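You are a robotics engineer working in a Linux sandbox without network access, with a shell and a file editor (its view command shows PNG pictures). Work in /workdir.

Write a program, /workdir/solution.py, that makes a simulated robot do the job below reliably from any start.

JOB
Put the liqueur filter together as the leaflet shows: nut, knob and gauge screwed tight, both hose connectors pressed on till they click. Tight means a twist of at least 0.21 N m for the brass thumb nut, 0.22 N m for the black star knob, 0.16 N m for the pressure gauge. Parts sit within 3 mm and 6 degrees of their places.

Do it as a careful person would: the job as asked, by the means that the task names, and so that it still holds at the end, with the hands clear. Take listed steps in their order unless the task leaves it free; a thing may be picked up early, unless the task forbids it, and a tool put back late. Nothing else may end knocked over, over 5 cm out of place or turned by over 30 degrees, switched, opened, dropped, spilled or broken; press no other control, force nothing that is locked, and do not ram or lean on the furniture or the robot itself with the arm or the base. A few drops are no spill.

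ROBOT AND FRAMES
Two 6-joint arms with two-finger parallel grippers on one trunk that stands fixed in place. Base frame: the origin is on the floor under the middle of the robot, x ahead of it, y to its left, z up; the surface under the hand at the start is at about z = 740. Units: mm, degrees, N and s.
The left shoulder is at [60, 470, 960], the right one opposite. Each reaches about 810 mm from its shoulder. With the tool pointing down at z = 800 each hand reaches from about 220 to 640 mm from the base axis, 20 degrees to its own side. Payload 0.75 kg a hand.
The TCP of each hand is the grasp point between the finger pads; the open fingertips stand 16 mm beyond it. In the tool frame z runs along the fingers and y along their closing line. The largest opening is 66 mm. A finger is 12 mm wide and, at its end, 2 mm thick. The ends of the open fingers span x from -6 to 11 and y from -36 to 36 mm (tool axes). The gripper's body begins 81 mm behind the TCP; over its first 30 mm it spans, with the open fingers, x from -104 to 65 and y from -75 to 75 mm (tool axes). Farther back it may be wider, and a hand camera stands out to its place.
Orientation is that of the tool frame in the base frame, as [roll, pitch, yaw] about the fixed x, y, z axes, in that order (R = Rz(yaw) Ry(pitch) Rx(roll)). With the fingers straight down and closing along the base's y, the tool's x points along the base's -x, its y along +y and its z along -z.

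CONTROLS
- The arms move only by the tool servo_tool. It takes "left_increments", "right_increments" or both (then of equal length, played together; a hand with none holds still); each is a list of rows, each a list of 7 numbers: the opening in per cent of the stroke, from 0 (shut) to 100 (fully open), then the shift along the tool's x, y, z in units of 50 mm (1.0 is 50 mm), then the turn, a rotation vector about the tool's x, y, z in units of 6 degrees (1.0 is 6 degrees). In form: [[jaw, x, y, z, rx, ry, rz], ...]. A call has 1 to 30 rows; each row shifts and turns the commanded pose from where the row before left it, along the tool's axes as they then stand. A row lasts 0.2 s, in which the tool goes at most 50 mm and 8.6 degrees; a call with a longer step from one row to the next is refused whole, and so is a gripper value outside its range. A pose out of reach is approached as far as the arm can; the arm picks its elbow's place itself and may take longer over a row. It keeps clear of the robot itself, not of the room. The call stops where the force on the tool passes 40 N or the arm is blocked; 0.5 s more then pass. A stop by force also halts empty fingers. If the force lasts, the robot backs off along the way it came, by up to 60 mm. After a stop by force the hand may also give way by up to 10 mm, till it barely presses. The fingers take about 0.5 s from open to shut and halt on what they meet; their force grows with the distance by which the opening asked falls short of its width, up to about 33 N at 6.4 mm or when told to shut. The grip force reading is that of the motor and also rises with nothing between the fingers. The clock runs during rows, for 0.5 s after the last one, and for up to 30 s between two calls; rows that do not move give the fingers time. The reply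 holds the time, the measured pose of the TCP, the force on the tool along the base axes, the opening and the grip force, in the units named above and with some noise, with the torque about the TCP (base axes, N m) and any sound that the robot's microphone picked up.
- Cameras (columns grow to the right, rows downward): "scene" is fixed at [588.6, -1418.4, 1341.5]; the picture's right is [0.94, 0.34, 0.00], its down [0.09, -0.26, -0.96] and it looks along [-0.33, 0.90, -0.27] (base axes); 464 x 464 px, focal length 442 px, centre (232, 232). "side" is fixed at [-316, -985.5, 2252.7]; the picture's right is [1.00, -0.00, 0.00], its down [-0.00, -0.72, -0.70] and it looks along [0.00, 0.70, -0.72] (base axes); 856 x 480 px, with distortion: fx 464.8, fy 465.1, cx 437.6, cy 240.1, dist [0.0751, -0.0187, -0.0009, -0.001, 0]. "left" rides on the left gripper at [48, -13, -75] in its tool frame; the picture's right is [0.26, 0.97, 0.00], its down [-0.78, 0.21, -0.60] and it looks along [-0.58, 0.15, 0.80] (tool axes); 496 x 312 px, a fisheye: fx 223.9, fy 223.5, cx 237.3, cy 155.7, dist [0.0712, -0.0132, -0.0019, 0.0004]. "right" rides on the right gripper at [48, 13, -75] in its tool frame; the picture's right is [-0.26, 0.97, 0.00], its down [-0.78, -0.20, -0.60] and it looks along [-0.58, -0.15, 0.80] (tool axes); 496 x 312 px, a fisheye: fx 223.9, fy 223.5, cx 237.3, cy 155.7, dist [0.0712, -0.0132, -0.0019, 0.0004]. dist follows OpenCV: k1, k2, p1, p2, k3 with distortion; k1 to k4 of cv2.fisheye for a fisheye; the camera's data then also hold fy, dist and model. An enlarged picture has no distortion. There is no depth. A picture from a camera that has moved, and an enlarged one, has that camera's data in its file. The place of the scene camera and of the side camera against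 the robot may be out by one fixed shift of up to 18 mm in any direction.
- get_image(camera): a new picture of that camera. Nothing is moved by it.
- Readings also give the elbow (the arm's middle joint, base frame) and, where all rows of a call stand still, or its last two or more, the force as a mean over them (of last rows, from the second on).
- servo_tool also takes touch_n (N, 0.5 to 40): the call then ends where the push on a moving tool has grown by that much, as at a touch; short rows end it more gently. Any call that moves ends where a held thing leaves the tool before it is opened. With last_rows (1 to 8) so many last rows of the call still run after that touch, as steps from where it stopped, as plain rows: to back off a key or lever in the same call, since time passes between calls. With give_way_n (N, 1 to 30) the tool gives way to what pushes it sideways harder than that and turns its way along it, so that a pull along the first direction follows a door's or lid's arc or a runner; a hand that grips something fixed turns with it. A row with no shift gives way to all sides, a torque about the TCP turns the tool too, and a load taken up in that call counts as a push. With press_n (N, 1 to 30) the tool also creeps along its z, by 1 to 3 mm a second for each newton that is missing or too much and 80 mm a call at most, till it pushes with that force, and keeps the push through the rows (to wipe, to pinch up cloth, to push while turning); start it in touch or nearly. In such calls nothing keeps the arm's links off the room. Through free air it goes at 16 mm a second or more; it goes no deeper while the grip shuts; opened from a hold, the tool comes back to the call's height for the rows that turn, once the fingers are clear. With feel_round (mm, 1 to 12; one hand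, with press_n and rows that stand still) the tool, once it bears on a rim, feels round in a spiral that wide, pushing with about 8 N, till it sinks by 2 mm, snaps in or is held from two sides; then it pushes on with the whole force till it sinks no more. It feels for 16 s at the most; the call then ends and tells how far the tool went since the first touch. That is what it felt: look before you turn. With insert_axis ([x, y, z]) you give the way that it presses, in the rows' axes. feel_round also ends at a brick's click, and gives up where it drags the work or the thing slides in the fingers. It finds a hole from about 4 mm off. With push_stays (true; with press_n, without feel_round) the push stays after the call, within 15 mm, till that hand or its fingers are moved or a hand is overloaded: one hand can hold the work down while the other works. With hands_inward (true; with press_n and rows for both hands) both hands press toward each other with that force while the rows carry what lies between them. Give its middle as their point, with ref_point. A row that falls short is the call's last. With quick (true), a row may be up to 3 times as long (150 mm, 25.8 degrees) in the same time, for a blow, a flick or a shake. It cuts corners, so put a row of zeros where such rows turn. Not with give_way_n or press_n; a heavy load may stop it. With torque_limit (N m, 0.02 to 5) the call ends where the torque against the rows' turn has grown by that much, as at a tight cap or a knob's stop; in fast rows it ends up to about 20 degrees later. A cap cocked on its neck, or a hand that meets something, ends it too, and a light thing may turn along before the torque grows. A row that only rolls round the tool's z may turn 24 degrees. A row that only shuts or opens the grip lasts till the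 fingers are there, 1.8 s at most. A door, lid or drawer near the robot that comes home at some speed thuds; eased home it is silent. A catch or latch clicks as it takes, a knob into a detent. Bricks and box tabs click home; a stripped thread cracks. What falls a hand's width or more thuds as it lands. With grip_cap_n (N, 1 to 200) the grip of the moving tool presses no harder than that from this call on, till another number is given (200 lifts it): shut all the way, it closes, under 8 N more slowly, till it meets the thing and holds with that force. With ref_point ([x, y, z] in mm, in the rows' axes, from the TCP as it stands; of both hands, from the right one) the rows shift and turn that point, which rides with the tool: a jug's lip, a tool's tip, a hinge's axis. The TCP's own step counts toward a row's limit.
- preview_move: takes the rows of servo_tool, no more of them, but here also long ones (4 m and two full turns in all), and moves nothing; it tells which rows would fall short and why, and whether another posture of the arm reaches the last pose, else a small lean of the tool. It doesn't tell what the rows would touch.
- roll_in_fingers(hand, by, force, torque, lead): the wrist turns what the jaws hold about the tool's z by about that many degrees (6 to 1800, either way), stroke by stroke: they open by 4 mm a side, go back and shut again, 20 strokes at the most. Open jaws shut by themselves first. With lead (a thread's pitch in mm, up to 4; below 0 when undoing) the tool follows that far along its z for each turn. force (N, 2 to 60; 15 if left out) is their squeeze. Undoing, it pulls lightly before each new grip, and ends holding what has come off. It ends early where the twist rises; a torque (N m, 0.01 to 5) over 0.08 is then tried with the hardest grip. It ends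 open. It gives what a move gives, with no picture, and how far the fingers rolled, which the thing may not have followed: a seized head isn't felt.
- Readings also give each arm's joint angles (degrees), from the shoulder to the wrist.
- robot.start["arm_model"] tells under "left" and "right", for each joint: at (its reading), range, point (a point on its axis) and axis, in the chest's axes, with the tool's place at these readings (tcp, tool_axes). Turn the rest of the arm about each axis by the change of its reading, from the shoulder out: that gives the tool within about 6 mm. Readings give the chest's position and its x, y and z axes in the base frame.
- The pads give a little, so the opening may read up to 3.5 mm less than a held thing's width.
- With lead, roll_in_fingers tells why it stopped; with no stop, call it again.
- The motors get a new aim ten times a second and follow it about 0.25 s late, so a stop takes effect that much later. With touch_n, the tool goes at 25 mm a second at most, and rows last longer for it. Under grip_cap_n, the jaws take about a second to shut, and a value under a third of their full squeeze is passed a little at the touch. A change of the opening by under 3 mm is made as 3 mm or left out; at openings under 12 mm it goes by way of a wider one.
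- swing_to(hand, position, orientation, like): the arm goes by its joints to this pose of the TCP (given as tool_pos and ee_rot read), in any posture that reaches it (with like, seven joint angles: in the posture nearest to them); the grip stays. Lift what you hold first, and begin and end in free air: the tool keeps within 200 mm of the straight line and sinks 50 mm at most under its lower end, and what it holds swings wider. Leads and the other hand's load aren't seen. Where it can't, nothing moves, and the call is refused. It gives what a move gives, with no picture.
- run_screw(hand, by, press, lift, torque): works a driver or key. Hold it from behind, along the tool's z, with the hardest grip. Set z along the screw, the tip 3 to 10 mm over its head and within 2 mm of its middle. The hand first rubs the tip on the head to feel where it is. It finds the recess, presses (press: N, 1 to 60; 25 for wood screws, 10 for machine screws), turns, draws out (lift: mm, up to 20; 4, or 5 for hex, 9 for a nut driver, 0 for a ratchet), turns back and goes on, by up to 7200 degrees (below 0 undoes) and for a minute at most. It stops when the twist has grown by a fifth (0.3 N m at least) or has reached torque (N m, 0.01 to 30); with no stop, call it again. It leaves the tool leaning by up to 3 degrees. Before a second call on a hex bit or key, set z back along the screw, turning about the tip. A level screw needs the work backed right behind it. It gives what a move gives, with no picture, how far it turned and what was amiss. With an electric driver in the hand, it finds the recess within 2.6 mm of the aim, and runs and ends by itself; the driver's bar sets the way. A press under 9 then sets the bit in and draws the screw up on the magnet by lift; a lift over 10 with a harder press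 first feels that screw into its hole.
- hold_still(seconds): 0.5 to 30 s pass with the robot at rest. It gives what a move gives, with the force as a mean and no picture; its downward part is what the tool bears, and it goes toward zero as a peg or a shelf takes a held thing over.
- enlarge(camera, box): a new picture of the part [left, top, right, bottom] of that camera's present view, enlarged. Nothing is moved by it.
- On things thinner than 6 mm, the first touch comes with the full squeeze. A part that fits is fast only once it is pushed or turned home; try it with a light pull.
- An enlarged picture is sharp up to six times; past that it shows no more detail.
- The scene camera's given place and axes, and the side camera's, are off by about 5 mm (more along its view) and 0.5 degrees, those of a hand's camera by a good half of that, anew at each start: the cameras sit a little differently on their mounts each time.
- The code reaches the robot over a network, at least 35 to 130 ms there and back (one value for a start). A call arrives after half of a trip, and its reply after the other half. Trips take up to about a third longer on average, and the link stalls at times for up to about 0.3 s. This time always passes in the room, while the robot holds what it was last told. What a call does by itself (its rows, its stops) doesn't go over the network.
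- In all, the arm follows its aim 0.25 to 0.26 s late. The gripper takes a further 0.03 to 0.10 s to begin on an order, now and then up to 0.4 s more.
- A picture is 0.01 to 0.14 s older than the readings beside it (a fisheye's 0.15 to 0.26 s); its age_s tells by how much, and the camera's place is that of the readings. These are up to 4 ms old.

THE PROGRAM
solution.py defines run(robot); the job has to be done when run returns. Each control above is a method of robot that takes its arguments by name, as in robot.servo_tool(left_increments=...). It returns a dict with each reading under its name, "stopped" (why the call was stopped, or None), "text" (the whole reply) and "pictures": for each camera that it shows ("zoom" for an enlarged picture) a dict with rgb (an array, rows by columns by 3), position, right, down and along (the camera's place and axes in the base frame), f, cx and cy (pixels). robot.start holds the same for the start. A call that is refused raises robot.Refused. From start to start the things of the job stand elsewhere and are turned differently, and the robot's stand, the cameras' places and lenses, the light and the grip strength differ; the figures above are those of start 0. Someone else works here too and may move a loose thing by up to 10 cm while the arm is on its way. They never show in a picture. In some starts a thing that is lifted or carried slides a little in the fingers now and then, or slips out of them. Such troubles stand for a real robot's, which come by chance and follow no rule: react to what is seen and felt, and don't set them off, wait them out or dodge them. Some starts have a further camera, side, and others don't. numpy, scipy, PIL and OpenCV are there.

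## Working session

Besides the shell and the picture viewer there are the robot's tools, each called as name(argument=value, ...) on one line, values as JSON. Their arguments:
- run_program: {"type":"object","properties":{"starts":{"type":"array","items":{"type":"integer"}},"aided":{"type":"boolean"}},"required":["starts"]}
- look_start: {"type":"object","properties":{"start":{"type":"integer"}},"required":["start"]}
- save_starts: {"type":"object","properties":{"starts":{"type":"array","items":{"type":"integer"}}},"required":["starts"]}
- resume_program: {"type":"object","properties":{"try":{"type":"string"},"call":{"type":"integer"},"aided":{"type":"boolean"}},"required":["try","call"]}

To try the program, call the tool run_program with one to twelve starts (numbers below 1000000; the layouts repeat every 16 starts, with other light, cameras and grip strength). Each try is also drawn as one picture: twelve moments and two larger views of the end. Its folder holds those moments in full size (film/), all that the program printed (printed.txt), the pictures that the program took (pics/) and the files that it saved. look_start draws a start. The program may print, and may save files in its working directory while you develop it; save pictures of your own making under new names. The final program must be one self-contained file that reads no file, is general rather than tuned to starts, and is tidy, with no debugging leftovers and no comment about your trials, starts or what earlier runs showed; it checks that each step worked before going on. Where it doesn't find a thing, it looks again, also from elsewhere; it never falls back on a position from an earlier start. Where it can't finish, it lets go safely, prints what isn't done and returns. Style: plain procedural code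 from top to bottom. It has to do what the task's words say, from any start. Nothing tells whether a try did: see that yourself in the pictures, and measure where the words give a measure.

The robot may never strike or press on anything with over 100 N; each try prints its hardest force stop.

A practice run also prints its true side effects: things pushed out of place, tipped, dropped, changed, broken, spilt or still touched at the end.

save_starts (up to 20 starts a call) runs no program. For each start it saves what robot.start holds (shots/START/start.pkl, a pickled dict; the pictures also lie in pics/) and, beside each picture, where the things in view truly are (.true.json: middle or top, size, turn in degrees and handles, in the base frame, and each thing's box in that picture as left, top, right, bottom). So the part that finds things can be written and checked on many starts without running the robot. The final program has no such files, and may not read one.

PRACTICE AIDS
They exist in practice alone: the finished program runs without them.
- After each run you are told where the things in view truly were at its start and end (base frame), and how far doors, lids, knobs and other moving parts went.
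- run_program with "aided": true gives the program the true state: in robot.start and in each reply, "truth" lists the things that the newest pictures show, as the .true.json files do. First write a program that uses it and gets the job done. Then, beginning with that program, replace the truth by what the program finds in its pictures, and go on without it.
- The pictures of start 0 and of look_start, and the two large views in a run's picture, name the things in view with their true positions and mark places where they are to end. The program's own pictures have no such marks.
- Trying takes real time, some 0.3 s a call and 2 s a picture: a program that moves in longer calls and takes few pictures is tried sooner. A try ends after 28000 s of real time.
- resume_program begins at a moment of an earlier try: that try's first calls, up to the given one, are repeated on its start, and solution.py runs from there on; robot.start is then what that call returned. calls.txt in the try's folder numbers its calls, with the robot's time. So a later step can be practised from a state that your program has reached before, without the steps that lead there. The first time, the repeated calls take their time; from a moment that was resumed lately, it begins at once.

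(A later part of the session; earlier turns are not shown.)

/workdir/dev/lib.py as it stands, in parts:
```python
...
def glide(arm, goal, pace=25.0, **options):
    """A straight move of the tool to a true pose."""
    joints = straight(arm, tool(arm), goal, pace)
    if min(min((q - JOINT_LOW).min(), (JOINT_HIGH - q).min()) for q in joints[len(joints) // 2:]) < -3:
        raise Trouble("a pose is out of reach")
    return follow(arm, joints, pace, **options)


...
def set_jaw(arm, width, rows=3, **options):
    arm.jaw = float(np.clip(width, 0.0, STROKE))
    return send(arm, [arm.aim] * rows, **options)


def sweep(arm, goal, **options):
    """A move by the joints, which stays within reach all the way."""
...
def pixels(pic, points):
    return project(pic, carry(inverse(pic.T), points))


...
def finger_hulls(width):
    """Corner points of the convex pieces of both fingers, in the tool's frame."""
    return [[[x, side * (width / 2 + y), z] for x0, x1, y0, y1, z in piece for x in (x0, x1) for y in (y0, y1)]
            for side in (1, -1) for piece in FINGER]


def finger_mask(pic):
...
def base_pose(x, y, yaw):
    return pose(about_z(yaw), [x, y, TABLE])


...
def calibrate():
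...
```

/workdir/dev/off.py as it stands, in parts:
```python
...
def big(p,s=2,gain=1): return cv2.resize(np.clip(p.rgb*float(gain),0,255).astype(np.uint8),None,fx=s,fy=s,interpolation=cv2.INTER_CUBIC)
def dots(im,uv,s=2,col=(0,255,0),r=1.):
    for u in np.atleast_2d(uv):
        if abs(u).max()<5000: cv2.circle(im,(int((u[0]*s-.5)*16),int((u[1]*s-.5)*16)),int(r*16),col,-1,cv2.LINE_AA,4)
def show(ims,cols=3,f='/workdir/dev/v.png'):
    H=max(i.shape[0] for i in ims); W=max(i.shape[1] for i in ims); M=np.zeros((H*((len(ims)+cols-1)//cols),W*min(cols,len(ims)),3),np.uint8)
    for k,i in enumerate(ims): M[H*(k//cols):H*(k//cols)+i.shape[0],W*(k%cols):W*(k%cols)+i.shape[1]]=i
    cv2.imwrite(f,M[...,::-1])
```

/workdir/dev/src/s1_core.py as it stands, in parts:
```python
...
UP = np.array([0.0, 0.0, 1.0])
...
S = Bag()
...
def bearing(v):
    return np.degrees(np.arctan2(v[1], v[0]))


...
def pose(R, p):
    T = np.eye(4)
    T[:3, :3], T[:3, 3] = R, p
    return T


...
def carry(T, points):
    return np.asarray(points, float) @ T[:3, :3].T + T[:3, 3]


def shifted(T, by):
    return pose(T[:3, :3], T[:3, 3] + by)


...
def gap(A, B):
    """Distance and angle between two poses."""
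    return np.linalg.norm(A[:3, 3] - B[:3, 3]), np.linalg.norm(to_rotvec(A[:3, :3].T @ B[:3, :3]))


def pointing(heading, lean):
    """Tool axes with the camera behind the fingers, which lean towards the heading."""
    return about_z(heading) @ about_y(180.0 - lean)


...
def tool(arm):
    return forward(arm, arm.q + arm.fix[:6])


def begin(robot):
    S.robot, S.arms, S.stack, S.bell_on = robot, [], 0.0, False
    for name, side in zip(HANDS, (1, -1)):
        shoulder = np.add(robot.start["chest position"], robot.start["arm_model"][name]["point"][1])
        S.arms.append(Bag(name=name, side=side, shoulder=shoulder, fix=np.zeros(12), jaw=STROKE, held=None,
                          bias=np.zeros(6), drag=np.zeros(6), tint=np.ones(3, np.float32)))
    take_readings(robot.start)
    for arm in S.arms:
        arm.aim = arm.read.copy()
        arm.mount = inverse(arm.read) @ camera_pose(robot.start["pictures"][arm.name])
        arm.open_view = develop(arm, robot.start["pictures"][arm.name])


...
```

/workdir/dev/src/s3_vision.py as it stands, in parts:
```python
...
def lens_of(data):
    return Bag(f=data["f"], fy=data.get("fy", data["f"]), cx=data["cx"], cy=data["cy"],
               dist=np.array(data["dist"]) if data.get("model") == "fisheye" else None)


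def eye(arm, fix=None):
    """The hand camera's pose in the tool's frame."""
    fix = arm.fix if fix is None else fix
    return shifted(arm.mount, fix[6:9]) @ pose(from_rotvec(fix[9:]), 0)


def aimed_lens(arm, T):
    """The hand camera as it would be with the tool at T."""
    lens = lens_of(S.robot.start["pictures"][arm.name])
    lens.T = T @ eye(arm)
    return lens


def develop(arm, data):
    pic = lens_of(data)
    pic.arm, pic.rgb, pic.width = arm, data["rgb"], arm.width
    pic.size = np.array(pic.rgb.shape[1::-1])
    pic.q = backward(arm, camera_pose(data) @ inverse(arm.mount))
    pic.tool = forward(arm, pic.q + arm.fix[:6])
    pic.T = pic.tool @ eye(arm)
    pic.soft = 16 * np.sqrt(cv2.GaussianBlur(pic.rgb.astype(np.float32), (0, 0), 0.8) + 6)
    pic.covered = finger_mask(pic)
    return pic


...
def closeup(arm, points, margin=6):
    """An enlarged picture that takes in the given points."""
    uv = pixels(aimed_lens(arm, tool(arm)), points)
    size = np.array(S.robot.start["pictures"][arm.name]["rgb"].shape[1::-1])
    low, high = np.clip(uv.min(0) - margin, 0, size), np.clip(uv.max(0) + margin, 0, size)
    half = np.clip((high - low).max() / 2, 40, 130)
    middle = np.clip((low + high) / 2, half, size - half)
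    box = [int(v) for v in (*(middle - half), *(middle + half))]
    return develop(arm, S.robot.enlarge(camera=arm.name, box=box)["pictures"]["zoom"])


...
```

```bash
cd /workdir && cat dev/build.py dev/devhooks.py dev/t_cal.py dev/off.py dev/summ.py dev/mont.py
```

```text
import glob,sys
src=''.join(open(f).read()+'\n\n' for f in sorted(glob.glob('/workdir/dev/src/s*.py'))).rstrip()+'\n'
if len(sys.argv)>1: src+='\n\n'+open('/workdir/dev/devhooks.py').read()+'\n\n'+open(sys.argv[1]).read()
open('/workdir/solution.py','w').write(src)
open('/workdir/dev/lib.py','w').write(''.join(open(f).read()+'\n\n' for f in sorted(glob.glob('/workdir/dev/src/s*.py'))))
import pickle, time
np.set_printoptions(suppress=True, precision=2, linewidth=200)
def log(*a): print(*a, file=open('log.txt','a'))
def truth(name, reply=None):
    return [t for t in (reply or S.robot.start)['truth'] if t['name'] == name]
def slim(pic):
    return {k: (v.name if k == 'arm' else v) for k, v in vars(pic).items() if k not in ('soft', 'covered')}
def travel(arm,T,**o):
    r=sweep(arm,T,**o)
    log(arm.name,'travel',r,gap(tool(arm),T),tool(arm)[:3,3]-T[:3,3],arm.bias)
def park(arm): travel(arm,pose(pointing(0,0),[300,arm.side*400,1020]))
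def run(robot):
    begin(robot); t0=time.time()
    found=[]
    for arm in S.arms:
        park(other(arm)); travel(arm,pose(pointing(-arm.side*45,5),[330,arm.side*120,1030]),rest=3)
        seen=spot_base(photo(arm)); log(arm.name,seen and (seen.T[:3,3],bearing(seen.T[:,0]),seen.score,seen.count))
        if seen: found.append(seen)
    T=max(found,key=lambda s:s.score).T; S.base=base_pose(*T[:2,3],bearing(T[:,0]))
    V=calibrate()
    B=truth('filter base')[0]
    print('base err',S.base[:2,3]-B['centre'][:2],round(bearing(S.base[:,0])-B['yaw'],2),np.array([v.miss for v in V]).round(1))
    for arm in S.arms: print(arm.fix,arm.tint)
    print(time.time()-t0,time.process_time())
    pics=[slim(v.pic) for v in V]
    for arm in S.arms:
        park(other(arm)); travel(arm,pose(pointing(0,0),[430,arm.side*280,900]),rest=3)
        for w in (66,44,20,0):
            set_jaw(arm,w,5); pics.append(slim(photo(arm)))
        set_jaw(arm,66)
    pickle.dump((pics,[dict(vars(a),open_view=None) for a in S.arms],S.base,robot.start['truth']),open('cal.pkl','wb'))
import pickle,sys,numpy as np,cv2
import lib
from lib import *
np.set_printoptions(suppress=True,precision=2,linewidth=200)
def restore(arms):
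    S.arms=[Bag(**a) for a in arms]; S.stack=0.; S.bell_on=False
def unslim(d):
    p=Bag(**d); p.arm=[a for a in S.arms if a.name==d['arm']][0]
    p.soft=16*np.sqrt(cv2.GaussianBlur(p.rgb.astype(np.float32),(0,0),0.8)+6); p.covered=finger_mask(p); return p
def big(p,s=2,gain=1): return cv2.resize(np.clip(p.rgb*float(gain),0,255).astype(np.uint8),None,fx=s,fy=s,interpolation=cv2.INTER_CUBIC)
def dots(im,uv,s=2,col=(0,255,0),r=1.):
    for u in np.atleast_2d(uv):
        if abs(u).max()<5000: cv2.circle(im,(int((u[0]*s-.5)*16),int((u[1]*s-.5)*16)),int(r*16),col,-1,cv2.LINE_AA,4)
def show(ims,cols=3,f='/workdir/dev/v.png'):
    H=max(i.shape[0] for i in ims); W=max(i.shape[1] for i in ims); M=np.zeros((H*((len(ims)+cols-1)//cols),W*min(cols,len(ims)),3),np.uint8)
    for k,i in enumerate(ims): M[H*(k//cols):H*(k//cols)+i.shape[0],W*(k%cols):W*(k%cols)+i.shape[1]]=i
    cv2.imwrite(f,M[...,::-1])
import json,glob,pickle,numpy as np
from PIL import Image
for s in range(16):
    st=pickle.load(open(f'shots/{s}/start.pkl','rb'))
    print('== start',s, list(st['pictures']), st['left_tool_pos'],st['right_tool_pos'],st['chest position'])
    seen={}
    for f in glob.glob(f'shots/{s}/pics/*.true.json'):
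        for t in json.load(open(f))['things']:
            seen[(t['name'],tuple(t['centre']))]=t
    for k in sorted(seen):
        t=seen[k]; print('  ',t['name'],[int(x) for x in t['centre']],[int(x) for x in t['size']],t['yaw'],t['tilt'],t['foot_top_z'], {a:b for a,b in t.items() if a not in('name','centre','size','yaw','tilt','foot_top_z','box')} or '')
for cam in('left','right'):
    M=Image.new('RGB',(496*4,312*4))
    for s in range(16):
        M.paste(Image.open(f'shots/{s}/pics/000_{cam}.png'),(496*(s%4),312*(s//4)))
    M.save(f'dev/m_{cam}.png')
import sys,glob
from PIL import Image, ImageDraw
def mont(files,out,cols=4,w=None,rot=0):
    ims=[Image.open(f).convert('RGB') for f in files]
    if rot: ims=[i.rotate(rot,expand=True) for i in ims]
    if w: ims=[i.resize((w,int(i.height*w/i.width)),Image.LANCZOS) for i in ims]
    W=max(i.width for i in ims);H=max(i.height for i in ims)
    M=Image.new('RGB',(W*min(cols,len(ims)),H*((len(ims)+cols-1)//cols)))
    for k,(i,f) in enumerate(zip(ims,files)):
        M.paste(i,(W*(k%cols),H*(k//cols))); ImageDraw.Draw(M).text((W*(k%cols)+3,H*(k//cols)+3),f.split('/')[-1],fill=(255,0,255))
    M.save(out)
if __name__=='__main__':
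    cols=int(sys.argv[1]); w=int(sys.argv[2]); mont(sys.argv[3:],'/workdir/dev/v.png',cols,w or None)
```

View /workdir/start0/pics/000_side.png

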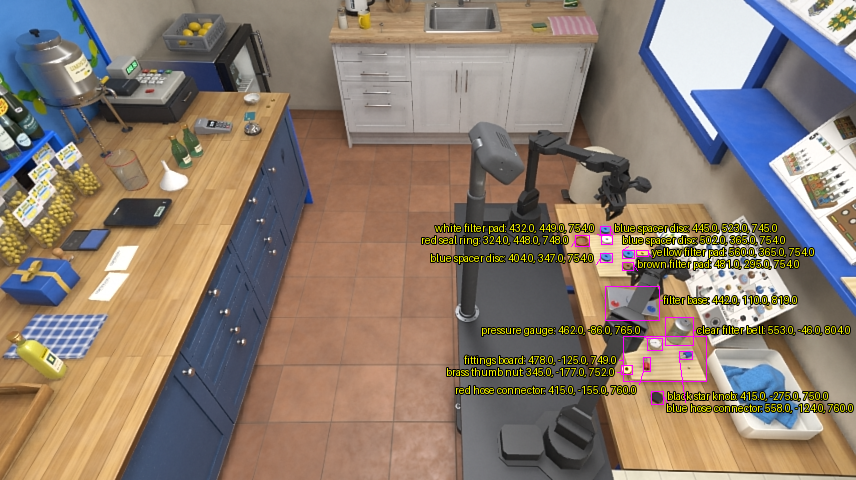

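```bash
cd /workdir && python3 dev/summ.py | head -60; ls runs runs/006_start0 runs/003_start0/pics; cat runs/006_start0/printed.txt
```

```text
== start 0 ['scene', 'right', 'left', 'side'] [274.4, 225.3, 1138.9] [349.3, -40.3, 1010.4] [0.0, -0.1, 959.9]
   black star knob [415, -275, 750] [38, 38, 21] -96.0 0 [740.0, 761.0] 
   blue hose connector [558, -124, 760] [22, 22, 45] -167.0 90 [749.0, 771.0] 
   blue spacer disc [404, 347, 754] [44, 44, 10] 118.0 0 [749.0, 759.0] 
   blue spacer disc [445, 523, 745] [44, 44, 10] 116.0 0 [740.0, 750.0] 
   blue spacer disc [502, 365, 754] [44, 44, 10] -94.0 0 [749.0, 759.0] 
   blue spacer disc [609, 257, 752] [44, 44, 10] -98.0 21 [739.0, 766.0] 
   brass thumb nut [345, -177, 752] [32, 32, 13] -72.0 26 [738.0, 767.0] 
   brown filter pad [481, 295, 754] [44, 44, 10] -132.0 0 [749.0, 759.0] 
   clear filter bell [553, -46, 804] [57, 57, 111] 84.0 0 [749.0, 860.0] 
   filter base [442, 110, 819] [180, 115, 158] -10.0 0 [740.0, 898.0] 
   fittings board [478, -125, 749] [170, 250, 18] -90.0 0 [740.0, 758.0] 
   pressure gauge [462, -86, 765] [40, 40, 32] -40.0 0 [749.0, 781.0] 
   red hose connector [415, -155, 760] [22, 22, 45] 19.0 90 [749.0, 771.0] 
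   red seal ring [324, 448, 748] [60, 60, 8] 87.0 9 [740.0, 757.0] 
   white filter pad [432, 449, 754] [44, 44, 10] -176.0 0 [749.0, 759.0] 
   yellow filter pad [560, 365, 754] [44, 44, 10] -90.0 0 [749.0, 759.0] 
== start 1 ['scene', 'right', 'left', 'side'] [352.3, 13.7, 1010.5] [294.6, -196.9, 1134.5] [0.0, -0.0, 960.0]
   black star knob [429, -508, 750] [38, 38, 21] 62.0 0 [740.0, 761.0] 
   blue hose connector [474, -235, 751] [22, 22, 45] -66.0 90 [735.0, 766.0] 
   blue spacer disc [379, 0, 754] [44, 44, 10] -57.0 0 [749.0, 759.0] 
   blue spacer disc [478, 115, 754] [44, 44, 10] -90.0 0 [749.0, 759.0] 
   blue spacer disc [519, 185, 754] [44, 44, 10] 167.0 0 [749.0, 759.0] 
   blue spacer disc [547, 10, 754] [44, 44, 10] -62.0 0 [749.0, 759.0] 
   brass thumb nut [342, -356, 752] [32, 32, 13] -83.0 21 [739.0, 764.0] 
   brown filter pad [478, 35, 754] [44, 44, 10] -90.0 0 [749.0, 759.0] 
   clear filter bell [529, -371, 804] [57, 57, 111] -44.0 0 [749.0, 860.0] 
   disc board [478, 115, 744] [240, 250, 9] -90.0 0 [740.0, 749.0] 
   filter base [426, -145, 819] [180, 115, 158] 33.0 0 [740.0, 898.0] 
   pressure gauge [413, -265, 760] [40, 40, 32] -179.0 92 [732.0, 787.0] 
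   red hose connector [424, -388, 760] [22, 22, 45] -38.0 90 [746.0, 773.0] 
   red seal ring [396, 115, 753] [60, 60, 8] -90.0 0 [749.0, 757.0] 
   white filter pad [539, 280, 745] [44, 44, 10] -28.0 0 [740.0, 750.0] 
   yellow filter pad [538, 118, 754] [44, 44, 10] -2.0 0 [749.0, 759.0] 
== start 2 ['scene', 'right', 'left', 'side'] [391.6, 318.2, 1035.5] [349.0, -36.3, 1010.1] [-0.0, -0.0, 960.2]
   black star knob [487, -199, 759] [38, 38, 21] 31.0 0 [749.0, 770.0] 
   blue hose connector [380, -121, 760] [22, 22, 45] 175.0 90 [749.0, 771.0] 
   blue spacer disc [346, 240, 751] [44, 44, 10] -121.0 19 [738.0, 765.0] 
   blue spacer disc [478, 365, 754] [44, 44, 10] -90.0 0 [749.0, 759.0] 
   blue spacer disc [512, 540, 745] [44, 44, 10] -38.0 0 [740.0, 750.0] 
   blue spacer disc [562, 266, 754] [44, 44, 10] -90.0 0 [749.0, 759.0] 
   brass thumb nut [343, -61, 752] [32, 32, 13] -143.0 22 [737.0, 766.0] 
   brown filter pad [485, 241, 753] [44, 44, 10] 53.0 22 [736.0, 769.0] 
   clear filter bell [560, -94, 804] [57, 57, 111] -91.0 0 [749.0, 860.0] 
   disc board [478, 365, 744] [240, 250, 9] -90.0 0 [740.0, 749.0] 
   filter base [404, 89, 819] [180, 115, 158] -77.0 0 [740.0, 898.0] 
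   pressure gauge [431, -117, 765] [40, 40, 32] -18.0 0 [749.0, 781.0] 
   red hose connector [470, -64, 760] [22, 22, 45] -80.0 90 [749.0, 771.0] 
   red seal ring [396, 365, 753] [60, 60, 8] -90.0 0 [749.0, 757.0] 
   white filter pad [418, 513, 745] [44, 44, 10] 92.0 0 [740.0, 750.0] 
   yellow filter pad [569, 362, 754] [44, 44, 10] -45.0 0 [749.0, 759.0] 
== start 3 ['scene', 'right', 'left', 'side'] [331.0, 125.1, 1012.3] [320.8, -147.5, 1044.9] [-0.0, 0.0, 960.1]
   black star knob [529, -354, 759] [38, 38, 21] -107.0 0 [749.0, 770.0] 
   blue hose connector [407, -339, 760] [22, 22, 45] -41.0 90 [749.0, 771.0] 
   blue spacer disc [449, 117, 754] [44, 44, 10] -102.0 0 [749.0, 759.0] 
   blue spacer disc [528, 215, 754] [44, 44, 10] -90.0 0 [749.0, 759.0] 
   blue spacer disc [534, 373, 745] [44, 44, 10] 60.0 0 [740.0, 750.0] 
   blue spacer disc [631, 108, 754] [44, 44, 10] -132.0 0 [749.0, 759.0] 
   brass thumb nut [498, -234, 755] [32, 32, 13] 51.0 0 [749.0, 762.0] 
   brown filter pad [535, 97, 754] [44, 44, 10] -1.0 0 [749.0, 759.0] 
runs:
002_start0
003_start0
004_start0
004_start10
004_start7
005_start0
005_start3
006_start0
006_start1

runs/003_start0/pics:
000_left.json
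000_left.png
000_right.json
000_right.png
000_scene.json
000_scene.png
000_side.json
000_side.png
002_zoom.json
002_zoom.png
003_zoom.json
003_zoom.png
004_zoom.json
004_zoom.png
005_zoom.json
005_zoom.png
006_zoom.json
006_zoom.png
007_zoom.json
007_zoom.png
008_zoom.json
008_zoom.png
009_zoom.json
009_zoom.png
012_zoom.json
012_zoom.png
014_zoom.json
014_zoom.png
016_zoom.json
016_zoom.png
019_zoom.json
019_zoom.png
021_zoom.json
021_zoom.png

runs/006_start0:
cal.pkl
calls.txt
film
film.png
log.txt
pics
printed.txt
solution.py
base err [7.2  4.49] -0.03 [1.7 2.7 1.4 2.5 1.2 1.5 2.7 1.5 2.  0.6 0.8 0.9 1.7]
[ 1.15  0.08  0.3  -4.33 -1.9   0.14 -2.14  1.83  1.38 -0.07 -0.01 -0.04] [1.   1.01 0.99]
[-1.38 -0.23  0.07  4.57 -1.9   0.78  1.03 -1.69 -0.27 -0.17  0.03  0.08] [1.   1.01 1.  ]
74.40179562568665 2.64083108Traceback (most recent call last):
  File "/workdir/dev/summ.py", line 11, in <module>
    t=seen[k]; print('  ',t['name'],[int(x) for x in t['centre']],[int(x) for x in t['size']],t['yaw'],t['tilt'],t['foot_top_z'], {a:b for a,b in t.items() if a not in('name','centre','size','yaw','tilt','foot_top_z','box')} or '')
               ~~~~~^^^^^^^^^^^^^^^^^^^^^^^^^^^^^^^^^^^^^^^^^^^^^^^^^^^^^^^^^^^^^^^^^^^^^^^^^^^^^^^^^^^^^^^^^^^^^^^^^^^^^^^^^^^^^^^^^^^^^^^^^^^^^^^^^^^^^^^^^^^^^^^^^^^^^^^^^^^^^^^^^^^^^^^^^^^^^^^^^^^^^^^^^^^^^^^^^^^^^^^^^^^^^^^^^^^
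BrokenPipeError: [Errno 32] Broken pipe
```

```bash
cd /workdir && python3 dev/mont.py 3 600 runs/003_start0/pics/00{3,4,5,7,8,9}_zoom.png
```

```text
(no output)
```

View /workdir/dev/v.png

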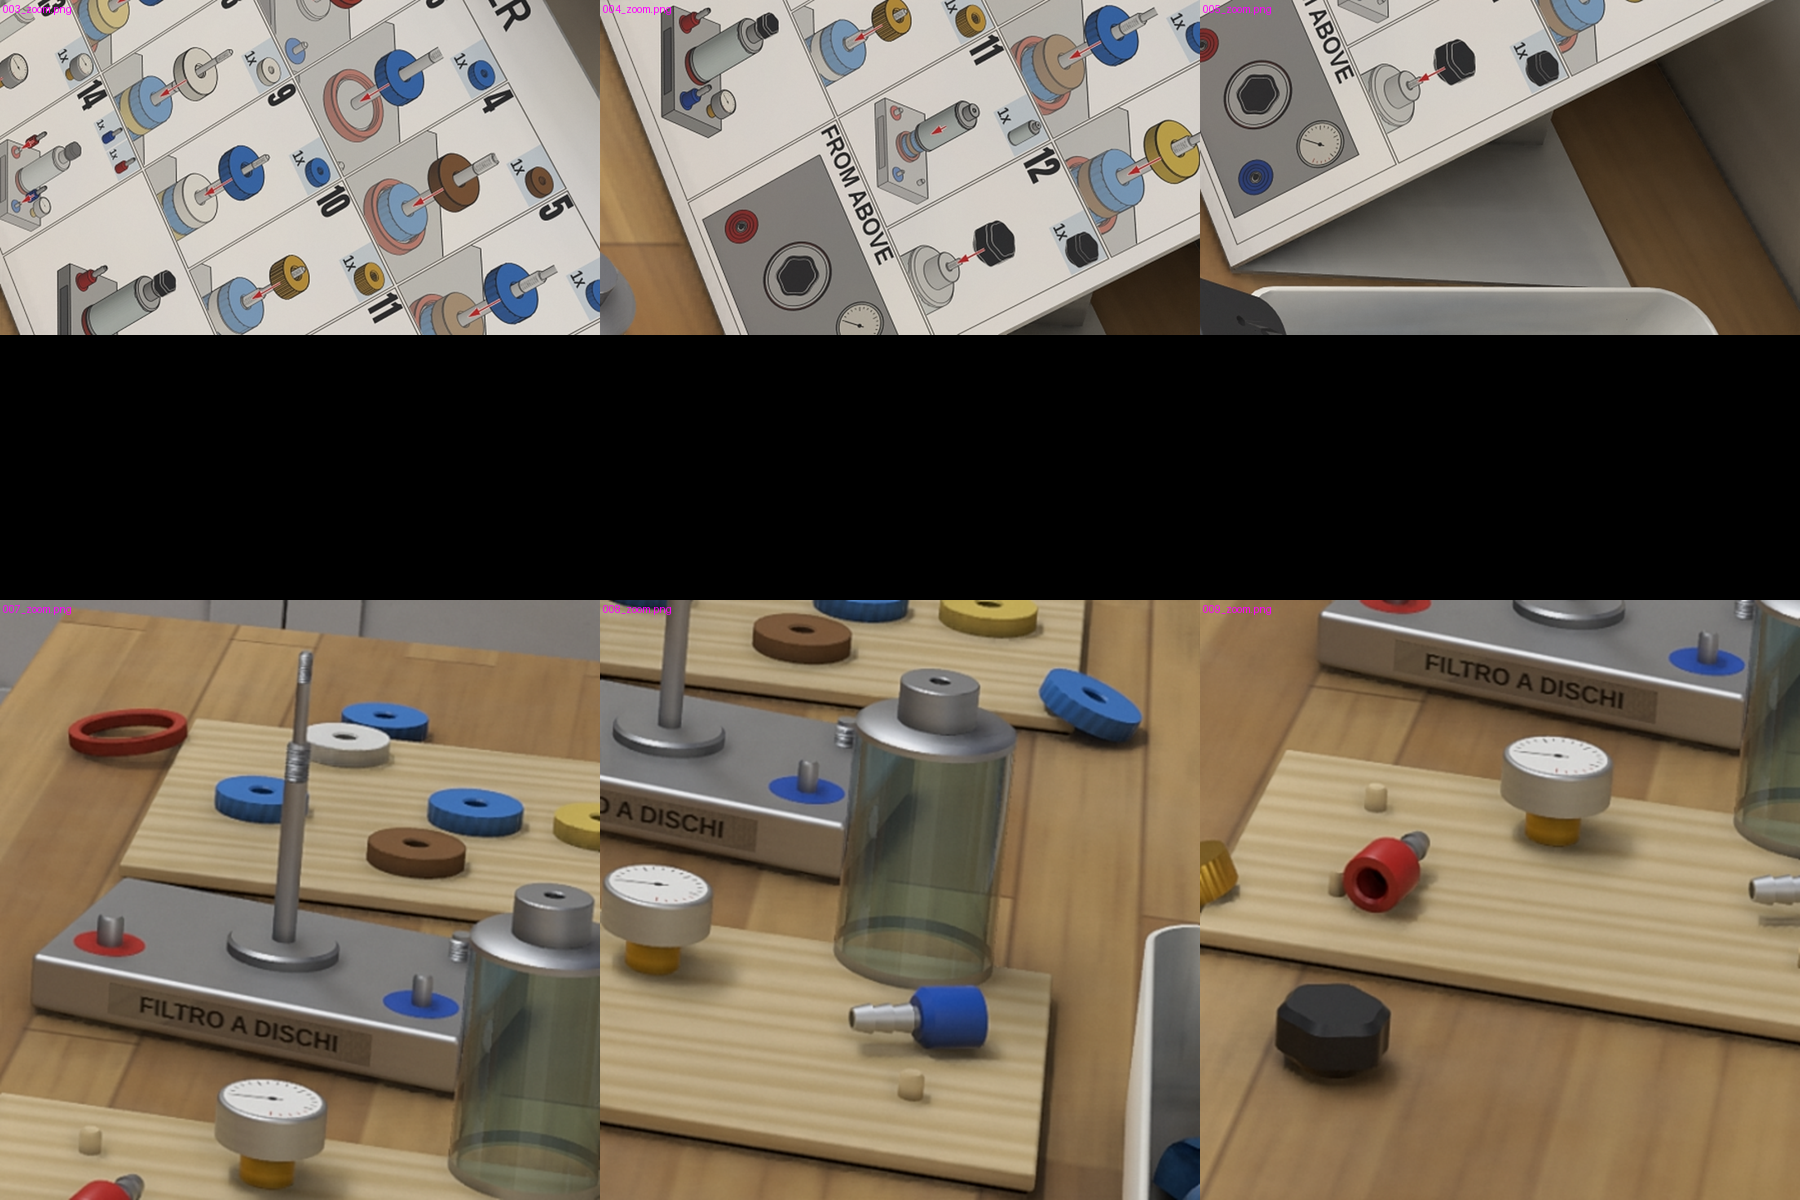

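```bash
cd /workdir && tail -28 runs/006_start0/calls.txt | cut -c1-150; python3 -c "
import pickle
st=pickle.load(open('shots/0/start.pkl','rb')); print(st.keys())
import json; print(json.dumps(json.load(open('shots/0/pics/000_left.true.json')))[:900])
pics,arms,base,truth=pickle.load(open('runs/006_start0/cal.pkl','rb')); print(truth[:3]); print(arms[0].keys())
"; cat runs/006_start0/log.txt | cut -c1-200 | head -12
```

```text
51 86.2 s servo_tool
52 86.2 s get_image
53 86.3 s enlarge
54 89.1 s servo_tool
55 89.2 s get_image
56 89.3 s enlarge
57 94.2 s servo_tool
58 96.8 s servo_tool
59 98.3 s servo_tool
60 98.4 s get_image
61 100.2 s servo_tool
62 100.3 s get_image
63 102.1 s servo_tool
64 102.1 s get_image
65 103.9 s servo_tool
66 104.0 s get_image
67 105.6 s servo_tool
68 108.0 s servo_tool
69 110.5 s servo_tool
70 112.1 s servo_tool
71 112.2 s get_image
72 114.0 s servo_tool
73 114.1 s get_image
74 115.8 s servo_tool
75 115.9 s get_image
76 117.7 s servo_tool
77 117.8 s get_image
78 119.3 s servo_tool
dict_keys(['stopped', 'text', 't', 'left_tool_pos', 'left_ee_rot', 'left_force', 'left_wrist_torque', 'left_width', 'left_gripper_force', 'left_joint angles', 'left_elbow', 'right_tool_pos', 'right_ee_rot', 'right_force', 'right_wrist_torque', 'right_width', 'right_gripper_force', 'right_joint angles', 'right_elbow', 'chest position', 'chest axes', 'pictures', 'arm_model'])
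{"time_s": 0.0, "things": [{"name": "filter base", "centre": [442.0, 110.0, 819.0], "size": [180.0, 115.0, 158.0], "yaw": -10.0, "tilt": 0, "foot_top_z": [740.0, 898.0], "box": [132, 32, 203, 127]}, {"name": "red seal ring", "centre": [324.0, 448.0, 748.0], "size": [60.0, 60.0, 8.0], "yaw": 87.0, "tilt": 9, "foot_top_z": [740.0, 757.0], "box": [312, 56, 342, 85]}, {"name": "blue spacer disc", "centre": [445.0, 523.0, 745.0], "size": [44.0, 44.0, 10.0], "yaw": 116.0, "tilt": 0, "foot_top_z": [740.0, 750.0], "box": [321, 114, 339, 130]}, {"name": "brown filter pad", "centre": [481.0, 295.0, 754.0], "size": [44.0, 44.0, 10.0], "yaw": -132.0, "tilt": 0, "foot_top_z": [749.0, 759.0], "box": [231, 106, 251, 124]}, {"name": "blue spacer disc", "centre": [609.0, 257.0, 752.0], "size": [44.0, 44.0, 10.0], "yaw": -98.0, "tilt": 21, "foot_top_z": [739.0, 766.0], "box": [206, 147, 223, 158]}, {"name
[{'name': 'filter base', 'centre': [442.0, 110.0, 819.0], 'size': [180.0, 115.0, 158.0], 'yaw': -10.0, 'tilt': 0, 'foot_top_z': [740.0, 898.0]}, {'name': 'red seal ring', 'centre': [324.0, 448.0, 748.0], 'size': [60.0, 60.0, 8.0], 'yaw': 87.0, 'tilt': 9, 'foot_top_z': [740.0, 757.0]}, {'name': 'blue spacer disc', 'centre': [445.0, 523.0, 745.0], 'size': [44.0, 44.0, 10.0], 'yaw': 116.0, 'tilt': 0, 'foot_top_z': [740.0, 750.0]}]
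dict_keys(['name', 'side', 'shoulder', 'fix', 'jaw', 'held', 'bias', 'drag', 'tint', 'read', 'q', 'width', 'force', 'torque', 'aim', 'mount', 'open_view'])
right travel None (np.float64(1.6761778097985156), np.float64(0.9490489155967139)) [-1.4 -0.2 -0.9] [ 0.46  0.72 -0.78 -0.64  0.76  0.66]
left travel None (np.float64(2.943265226688366), np.float64(0.9234871528320516)) [-0.1  0.5 -2.9] [-0.11 -0.52  0.    0.31 -0.56 -0.35]
left (array([415.04, 111.87, 735.86]), np.float64(-8.940868130602572), 0.7038522792395957, 259)
left travel None (np.float64(4.7398706124445384), np.float64(1.5862827145009888)) [ 1.4 -2.3  3.9] [ 0.08  0.11  0.21 -0.45 -0.04  0.26]
right travel None (np.float64(3.205232530271734), np.float64(1.2806185043182665)) [-1.6 -1.4 -2.4] [ 0.1   0.35 -0.67  0.04 -0.09  0.22]
right None
right travel None (np.float64(2.500238429211409), np.float64(1.6235935388694396)) [ 2.  -0.   1.5] [ 1.13  0.8  -0.77 -1.11  0.7   1.23]
left travel None (np.float64(6.434594013688595), np.float64(0.8708472288390338)) [ 1.08 -1.29 -6.21] [-0.08 -1.61  2.2  -0.02 -1.09  0.19]
left travel None (np.float64(7.497261045356987), np.float64(0.7461532881739935)) [-6.18  3.79 -1.91] [-0.16 -0.3   0.15  0.04 -0.07 -0.18]
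left travel None (np.float64(1.5723984051234556), np.float64(0.48592578488778304)) [-0.17  0.08 -1.56] [-0.27 -0.59  0.13  0.27 -0.22 -0.2 ]
left travel None (np.float64(1.439038214227766), np.float64(0.4870239447185681)) [-0.27  0.6  -1.28] [-0.05 -0.63 -0.05 -0.16 -0.18 -0.02]
left travel None (np.float64(2.766492808965431), np.float64(0.3011258024387405)) [ 0.91 -2.04  1.62] [-0.13 -1.61  2.16 -0.13 -1.16  0.07]
```

```bash
cd /workdir && python3 - <<'EOF'
import re
p='dev/src/s1_core.py'; s=open(p).read()
s=s.replace('''        arm.open_view = develop(arm, robot.start["pictures"][arm.name])''','''        arm.lens = lens_of(robot.start["pictures"][arm.name])
        arm.open_view = develop(arm, robot.start["pictures"][arm.name])''')
open(p,'w').write(s)
p='dev/src/s3_vision.py'; s=open(p).read()
s=s.replace('''    return Bag(f=data["f"], fy=data.get("fy", data["f"]), cx=data["cx"], cy=data["cy"],
               dist''','''    return Bag(f=data["f"], fy=data.get("fy", data["f"]), cx=data["cx"], cy=data["cy"], size=np.array(data["rgb"].shape[1::-1]),
               dist''')
s=s.replace('''    lens = lens_of(S.robot.start["pictures"][arm.name])
    lens.T = T @ eye(arm)
    return lens''','''    return Bag(**vars(arm.lens), T=T @ eye(arm))''')
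s=s.replace('''    pic.size = np.array(pic.rgb.shape[1::-1])\n''','')
s=s.replace('''    size = np.array(S.robot.start["pictures"][arm.name]["rgb"].shape[1::-1])\n''','''    size = arm.lens.size\n''')
open(p,'w').write(s)
EOF
cat > dev/devhooks.py <<'EOF'
import pickle, time, os
np.set_printoptions(suppress=True, precision=2, linewidth=200)
def log(*a): print(*a, file=open('log.txt','a'))
def truth(name, reply=None):
    return [t for t in (reply or S.robot.start)['truth'] if t['name'] == name]
def slim(pic):
    return {k: (v.name if k == 'arm' else v) for k, v in vars(pic).items() if k not in ('soft', 'covered', 'tone')}
class Counted:
    def __init__(s, robot, n=0): s.r, s.n, s.start = robot, n, robot.start
    def __getattr__(s, k):
        f = getattr(s.r, k)
        if k == 'Refused': return f
        def g(*a, **o):
            s.n += 1
            return f(*a, **o)
        return g
def save_state(tag):
    d = {k: v for k, v in vars(S).items() if k != 'robot'}
    pickle.dump((d, S.robot.n), open('state_%s.pkl' % tag, 'wb')); log('STATE', tag, 'call', S.robot.n)
def load_state(robot, path):
    d, n = pickle.load(open('/workdir/runs/' + path, 'rb')); vars(S).update(d); S.robot = Counted(robot, n)
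KEPT = []
def keep(tag, pic, **more):
    n = len(KEPT); KEPT.append(tag)
    pickle.dump(dict(slim(pic), tag=tag, fix=pic.arm.fix.copy(), mount=pic.arm.mount, truth=S.reply.get('truth'), **more), open('k%03d_%s.pkl' % (n, tag), 'wb'))
    return pic
def say(tag, arm):
    r = S.reply
    log(tag, 'n', S.robot.n, 't', r['t'], 'stop', r['stopped'], 'pos', tool(arm)[:3, 3], 'F', arm.force, 'T', arm.torque, 'w', arm.width, 'g', r[arm.name + '_gripper_force'],
        {k: v for k, v in r.items() if not k.startswith(('left_', 'right_', 'chest')) and k not in ('t', 'stopped', 'text', 'pictures', 'truth', 'arm_model')} or '')
def peek(point, half=60, cam='scene'):
    c = S.fixed[cam]; d = np.array(point, float) - c['position']; z = d @ c['along']
    u, v, h = c['cx'] + c['f'] * (d @ c['right']) / z, c['cy'] + c['f'] * (d @ c['down']) / z, max(c['f'] * half / z, 25)
    r = S.robot.enlarge(camera=cam, box=[int(u - h), int(v - h), int(u + h), int(v + h)])
    return r.get('truth')
EOF
cat > dev/t_e1.py <<'EOF'
def travel(arm,T,**o):
    here=tool(arm)
    if here[2,3]<940 and gap(here,T)[0]>60: glide(arm,shifted(here,UP*(950-here[2,3])),40,rest=0)
    if T[2,3]<940:
        sweep(arm,shifted(T,UP*(950-T[2,3])),rest=0); return glide(arm,T,35,**o)
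    return sweep(arm,T,**o)
def park(arm): travel(arm,pose(pointing(0,0),[300,arm.side*400,1020]))
def run(robot):
    begin(Counted(robot)); S.fixed={k:{a:b for a,b in v.items() if a!='rgb'} for k,v in robot.start['pictures'].items()}
    S.truth0=robot.start['truth']
    B=truth('filter base')[0]; S.base=base_pose(*B['centre'][:2],B['yaw'])
    V=calibrate()
    print('base err',S.base[:2,3]-B['centre'][:2],round(bearing(S.base[:,0])-B['yaw'],2))
    for arm in S.arms: log(arm.fix)
    pickle.dump([slim(v.pic) for v in V],open('calpics.pkl','wb'))
    for arm in S.arms:
        park(arm)
        for w in (66,40,15):
            set_jaw(arm,w,5); keep('tips',closeup(arm,carry(tool(arm),[[2,y*(w/2+12),z] for y in (-1,1) for z in (-5,16)])))
        set_jaw(arm,66)
    save_state('cal')
EOF
python3 dev/build.py dev/t_e1.py
```

```text
(no output)
```

run_program(starts=[0,7], aided=true)

```text
start 0: the program ran to its end; ended at 101 s after 66 calls; force stops 0; side effects: none; picture: runs/007_start0/film.png
truly, at the start (base frame, mm): filter base middle [442.0, 110.0, 819.0], turned -10.0 degrees; red seal ring middle [324.0, 448.0, 748.0], turned 87.0 degrees; blue spacer disc middle [445.0, 523.0, 745.0], turned 116.0 degrees; brown filter pad middle [481.0, 295.0, 754.0], turned -132.0 degrees; blue spacer disc middle [609.0, 257.0, 752.0], turned -98.0 degrees; yellow filter pad middle [560.0, 365.0, 754.0], turned -90.0 degrees; blue spacer disc middle [502.0, 365.0, 754.0], turned -94.0 degrees; white filter pad middle [432.0, 449.0, 754.0], turned -176.0 degrees; blue spacer disc middle [404.0, 347.0, 754.0], turned 118.0 degrees; clear filter bell middle [553.0, -46.0, 804.0], turned 84.0 degrees; brass thumb nut middle [345.0,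 -177.0, 752.0], turned -72.0 degrees; black star knob middle [415.0, -275.0, 750.0], turned -96.0 degrees; pressure gauge middle [462.0, -86.0, 765.0], turned -40.0 degrees; red hose connector middle [415.0, -155.0, 760.0], turned 19.0 degrees; blue hose connector middle [558.0, -124.0, 760.0], turned -167.0 degrees; fittings board middle [478.0, -125.0, 749.0], turned -90.0 degrees
truly, at the end (base frame, mm): filter base middle [442.0, 110.0, 819.0], turned -10.0 degrees; red seal ring middle [324.0, 448.0, 748.0], turned 87.0 degrees; blue spacer disc middle [445.0, 523.0, 745.0], turned 116.0 degrees; brown filter pad middle [481.0, 295.0, 754.0], turned -132.0 degrees; blue spacer disc middle [609.0, 257.0, 752.0], turned -98.0 degrees; yellow filter pad middle [560.0, 365.0, 754.0], turned -90.0 degrees; blue spacer disc middle [502.0, 365.0, 754.0], turned -94.0 degrees; white filter pad middle [432.0, 449.0, 754.0], turned -176.0 degrees; blue spacer disc middle [404.0, 347.0, 754.0], turned 118.0 degrees; clear filter bell middle [553.0, -46.0, 804.0], turned 84.0 degrees; brass thumb nut middle [345.0, -177.0, 752.0], turned -72.0 degrees; black star knob middle [415.0, -275.0, 750.0], turned -96.0 degrees; pressure gauge middle [462.0, -86.0, 765.0], turned -40.0 degrees; red hose connector middle [415.0, -155.0, 760.0], turned 19.0 degrees; blue hose connector middle [558.0, -124.0, 760.0], turned -167.0 degrees; disc board middle [478.0, 365.0, 744.0], turned -90.0 degrees
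base err [6.95 4.62] 0.05

start 7: the program ran to its end; ended at 97 s after 69 calls; force stops 0; side effects: none; picture: runs/007_start7/film.png
truly, at the start (base frame, mm): filter base middle [374.0, 16.0, 819.0], turned 63.0 degrees; red seal ring middle [368.0, 318.0, 753.0], turned 92.0 degrees; blue spacer disc middle [450.0, 445.0, 745.0], turned 85.0 degrees; brown filter pad middle [492.0, 241.0, 754.0], turned -63.0 degrees; blue spacer disc middle [575.0, 137.0, 752.0], turned -38.0 degrees; yellow filter pad middle [562.0, 291.0, 754.0], turned -75.0 degrees; blue spacer disc middle [343.0, 415.0, 745.0], turned -116.0 degrees; white filter pad middle [566.0, 374.0, 754.0], turned -107.0 degrees; blue spacer disc middle [401.0, 226.0, 754.0], turned -73.0 degrees; clear filter bell middle [575.0, -187.0, 804.0], turned -84.0 degrees; brass thumb nut middle [348.0, -299.0, 753.0], turned 105.0 degrees; black star knob middle [451.0, -354.0, 750.0], turned 154.0 degrees; pressure gauge middle [490.0, -259.0, 765.0], turned 110.0 degrees; red hose connector middle [386.0, -159.0, 760.0], turned -66.0 degrees; blue hose connector middle [432.0, -134.0, 753.0], turned -178.0 degrees; disc board middle [478.0, 265.0, 744.0], turned -90.0 degrees
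truly, at the end (base frame, mm): filter base middle [374.0, 16.0, 819.0], turned 63.0 degrees; red seal ring middle [368.0, 318.0, 753.0], turned 92.0 degrees; blue spacer disc middle [450.0, 445.0, 745.0], turned 85.0 degrees; brown filter pad middle [492.0, 241.0, 754.0], turned -63.0 degrees; blue spacer disc middle [575.0, 137.0, 752.0], turned -38.0 degrees; yellow filter pad middle [562.0, 291.0, 754.0], turned -75.0 degrees; blue spacer disc middle [343.0, 415.0, 745.0], turned -116.0 degrees; white filter pad middle [566.0, 374.0, 754.0], turned -107.0 degrees; blue spacer disc middle [401.0, 226.0, 754.0], turned -73.0 degrees; clear filter bell middle [575.0, -187.0, 804.0], turned -84.0 degrees; brass thumb nut middle [348.0, -299.0, 753.0], turned 105.0 degrees; black star knob middle [451.0, -354.0, 750.0], turned 154.0 degrees; pressure gauge middle [490.0, -259.0, 765.0], turned 110.0 degrees; red hose connector middle [386.0, -159.0, 760.0], turned -66.0 degrees; blue hose connector middle [432.0, -134.0, 753.0], turned -178.0 degrees; disc board middle [478.0, 265.0, 744.0], turned -90.0 degrees
base err [-0.61 -2.72] -0.34
```

```bash
cd /workdir && cat runs/007_start{0,7}/log.txt && cat >> dev/off.py <<'EOF'
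def load_state(path):
    d,n=pickle.load(open('/workdir/runs/'+path,'rb')); vars(S).update(d)
def kept(f):
    d=pickle.load(open(f,'rb')); p=Bag(**d); a=[a for a in S.arms if a.name==d['arm']][0] if hasattr(S,'arms') else Bag(name=d['arm'],side=1 if d['arm']=='left' else -1,tint=np.ones(3))
    p.arm=Bag(**dict(vars(a),fix=d['fix'],mount=d['mount']))
    lib.touch_up(p) if hasattr(lib,'touch_up') else None
    if not hasattr(p,'soft'): p.soft=16*np.sqrt(cv2.GaussianBlur(p.rgb.astype(np.float32),(0,0),0.8)+6); p.covered=finger_mask(p)
    return p
EOF
cd dev && cat > b1.py <<'EOF'
from off import *
import glob
ims=[]
for f in sorted(glob.glob('/workdir/runs/007_start0/k*.pkl')):
    p=kept(f); im=big(p,1.3,1.6)
    for h in finger_hulls(p.width): dots(im,pixels(p,carry(p.tool,h)),1.3,r=2)
    ims.append(im)
show(ims)
EOF
python3 b1.py
```

```text
[ 1.11  0.12  0.22 -4.31 -1.83  0.19 -1.74  1.14  1.26 -0.17  0.05  0.02]
[-1.43 -0.15 -0.02  4.66 -1.85  0.67  0.82 -1.82 -1.13 -0.13  0.01  0.07]
STATE cal call 66
[ 0.13  0.03 -0.34  0.91 -0.38  2.49  2.4   1.75 -1.36 -0.08  0.1  -0.01]
[ 0.28  0.04  0.19 -1.78  0.7   0.9  -1.15  2.61 -3.89  0.06 -0.13 -0.16]
STATE cal call 69
```

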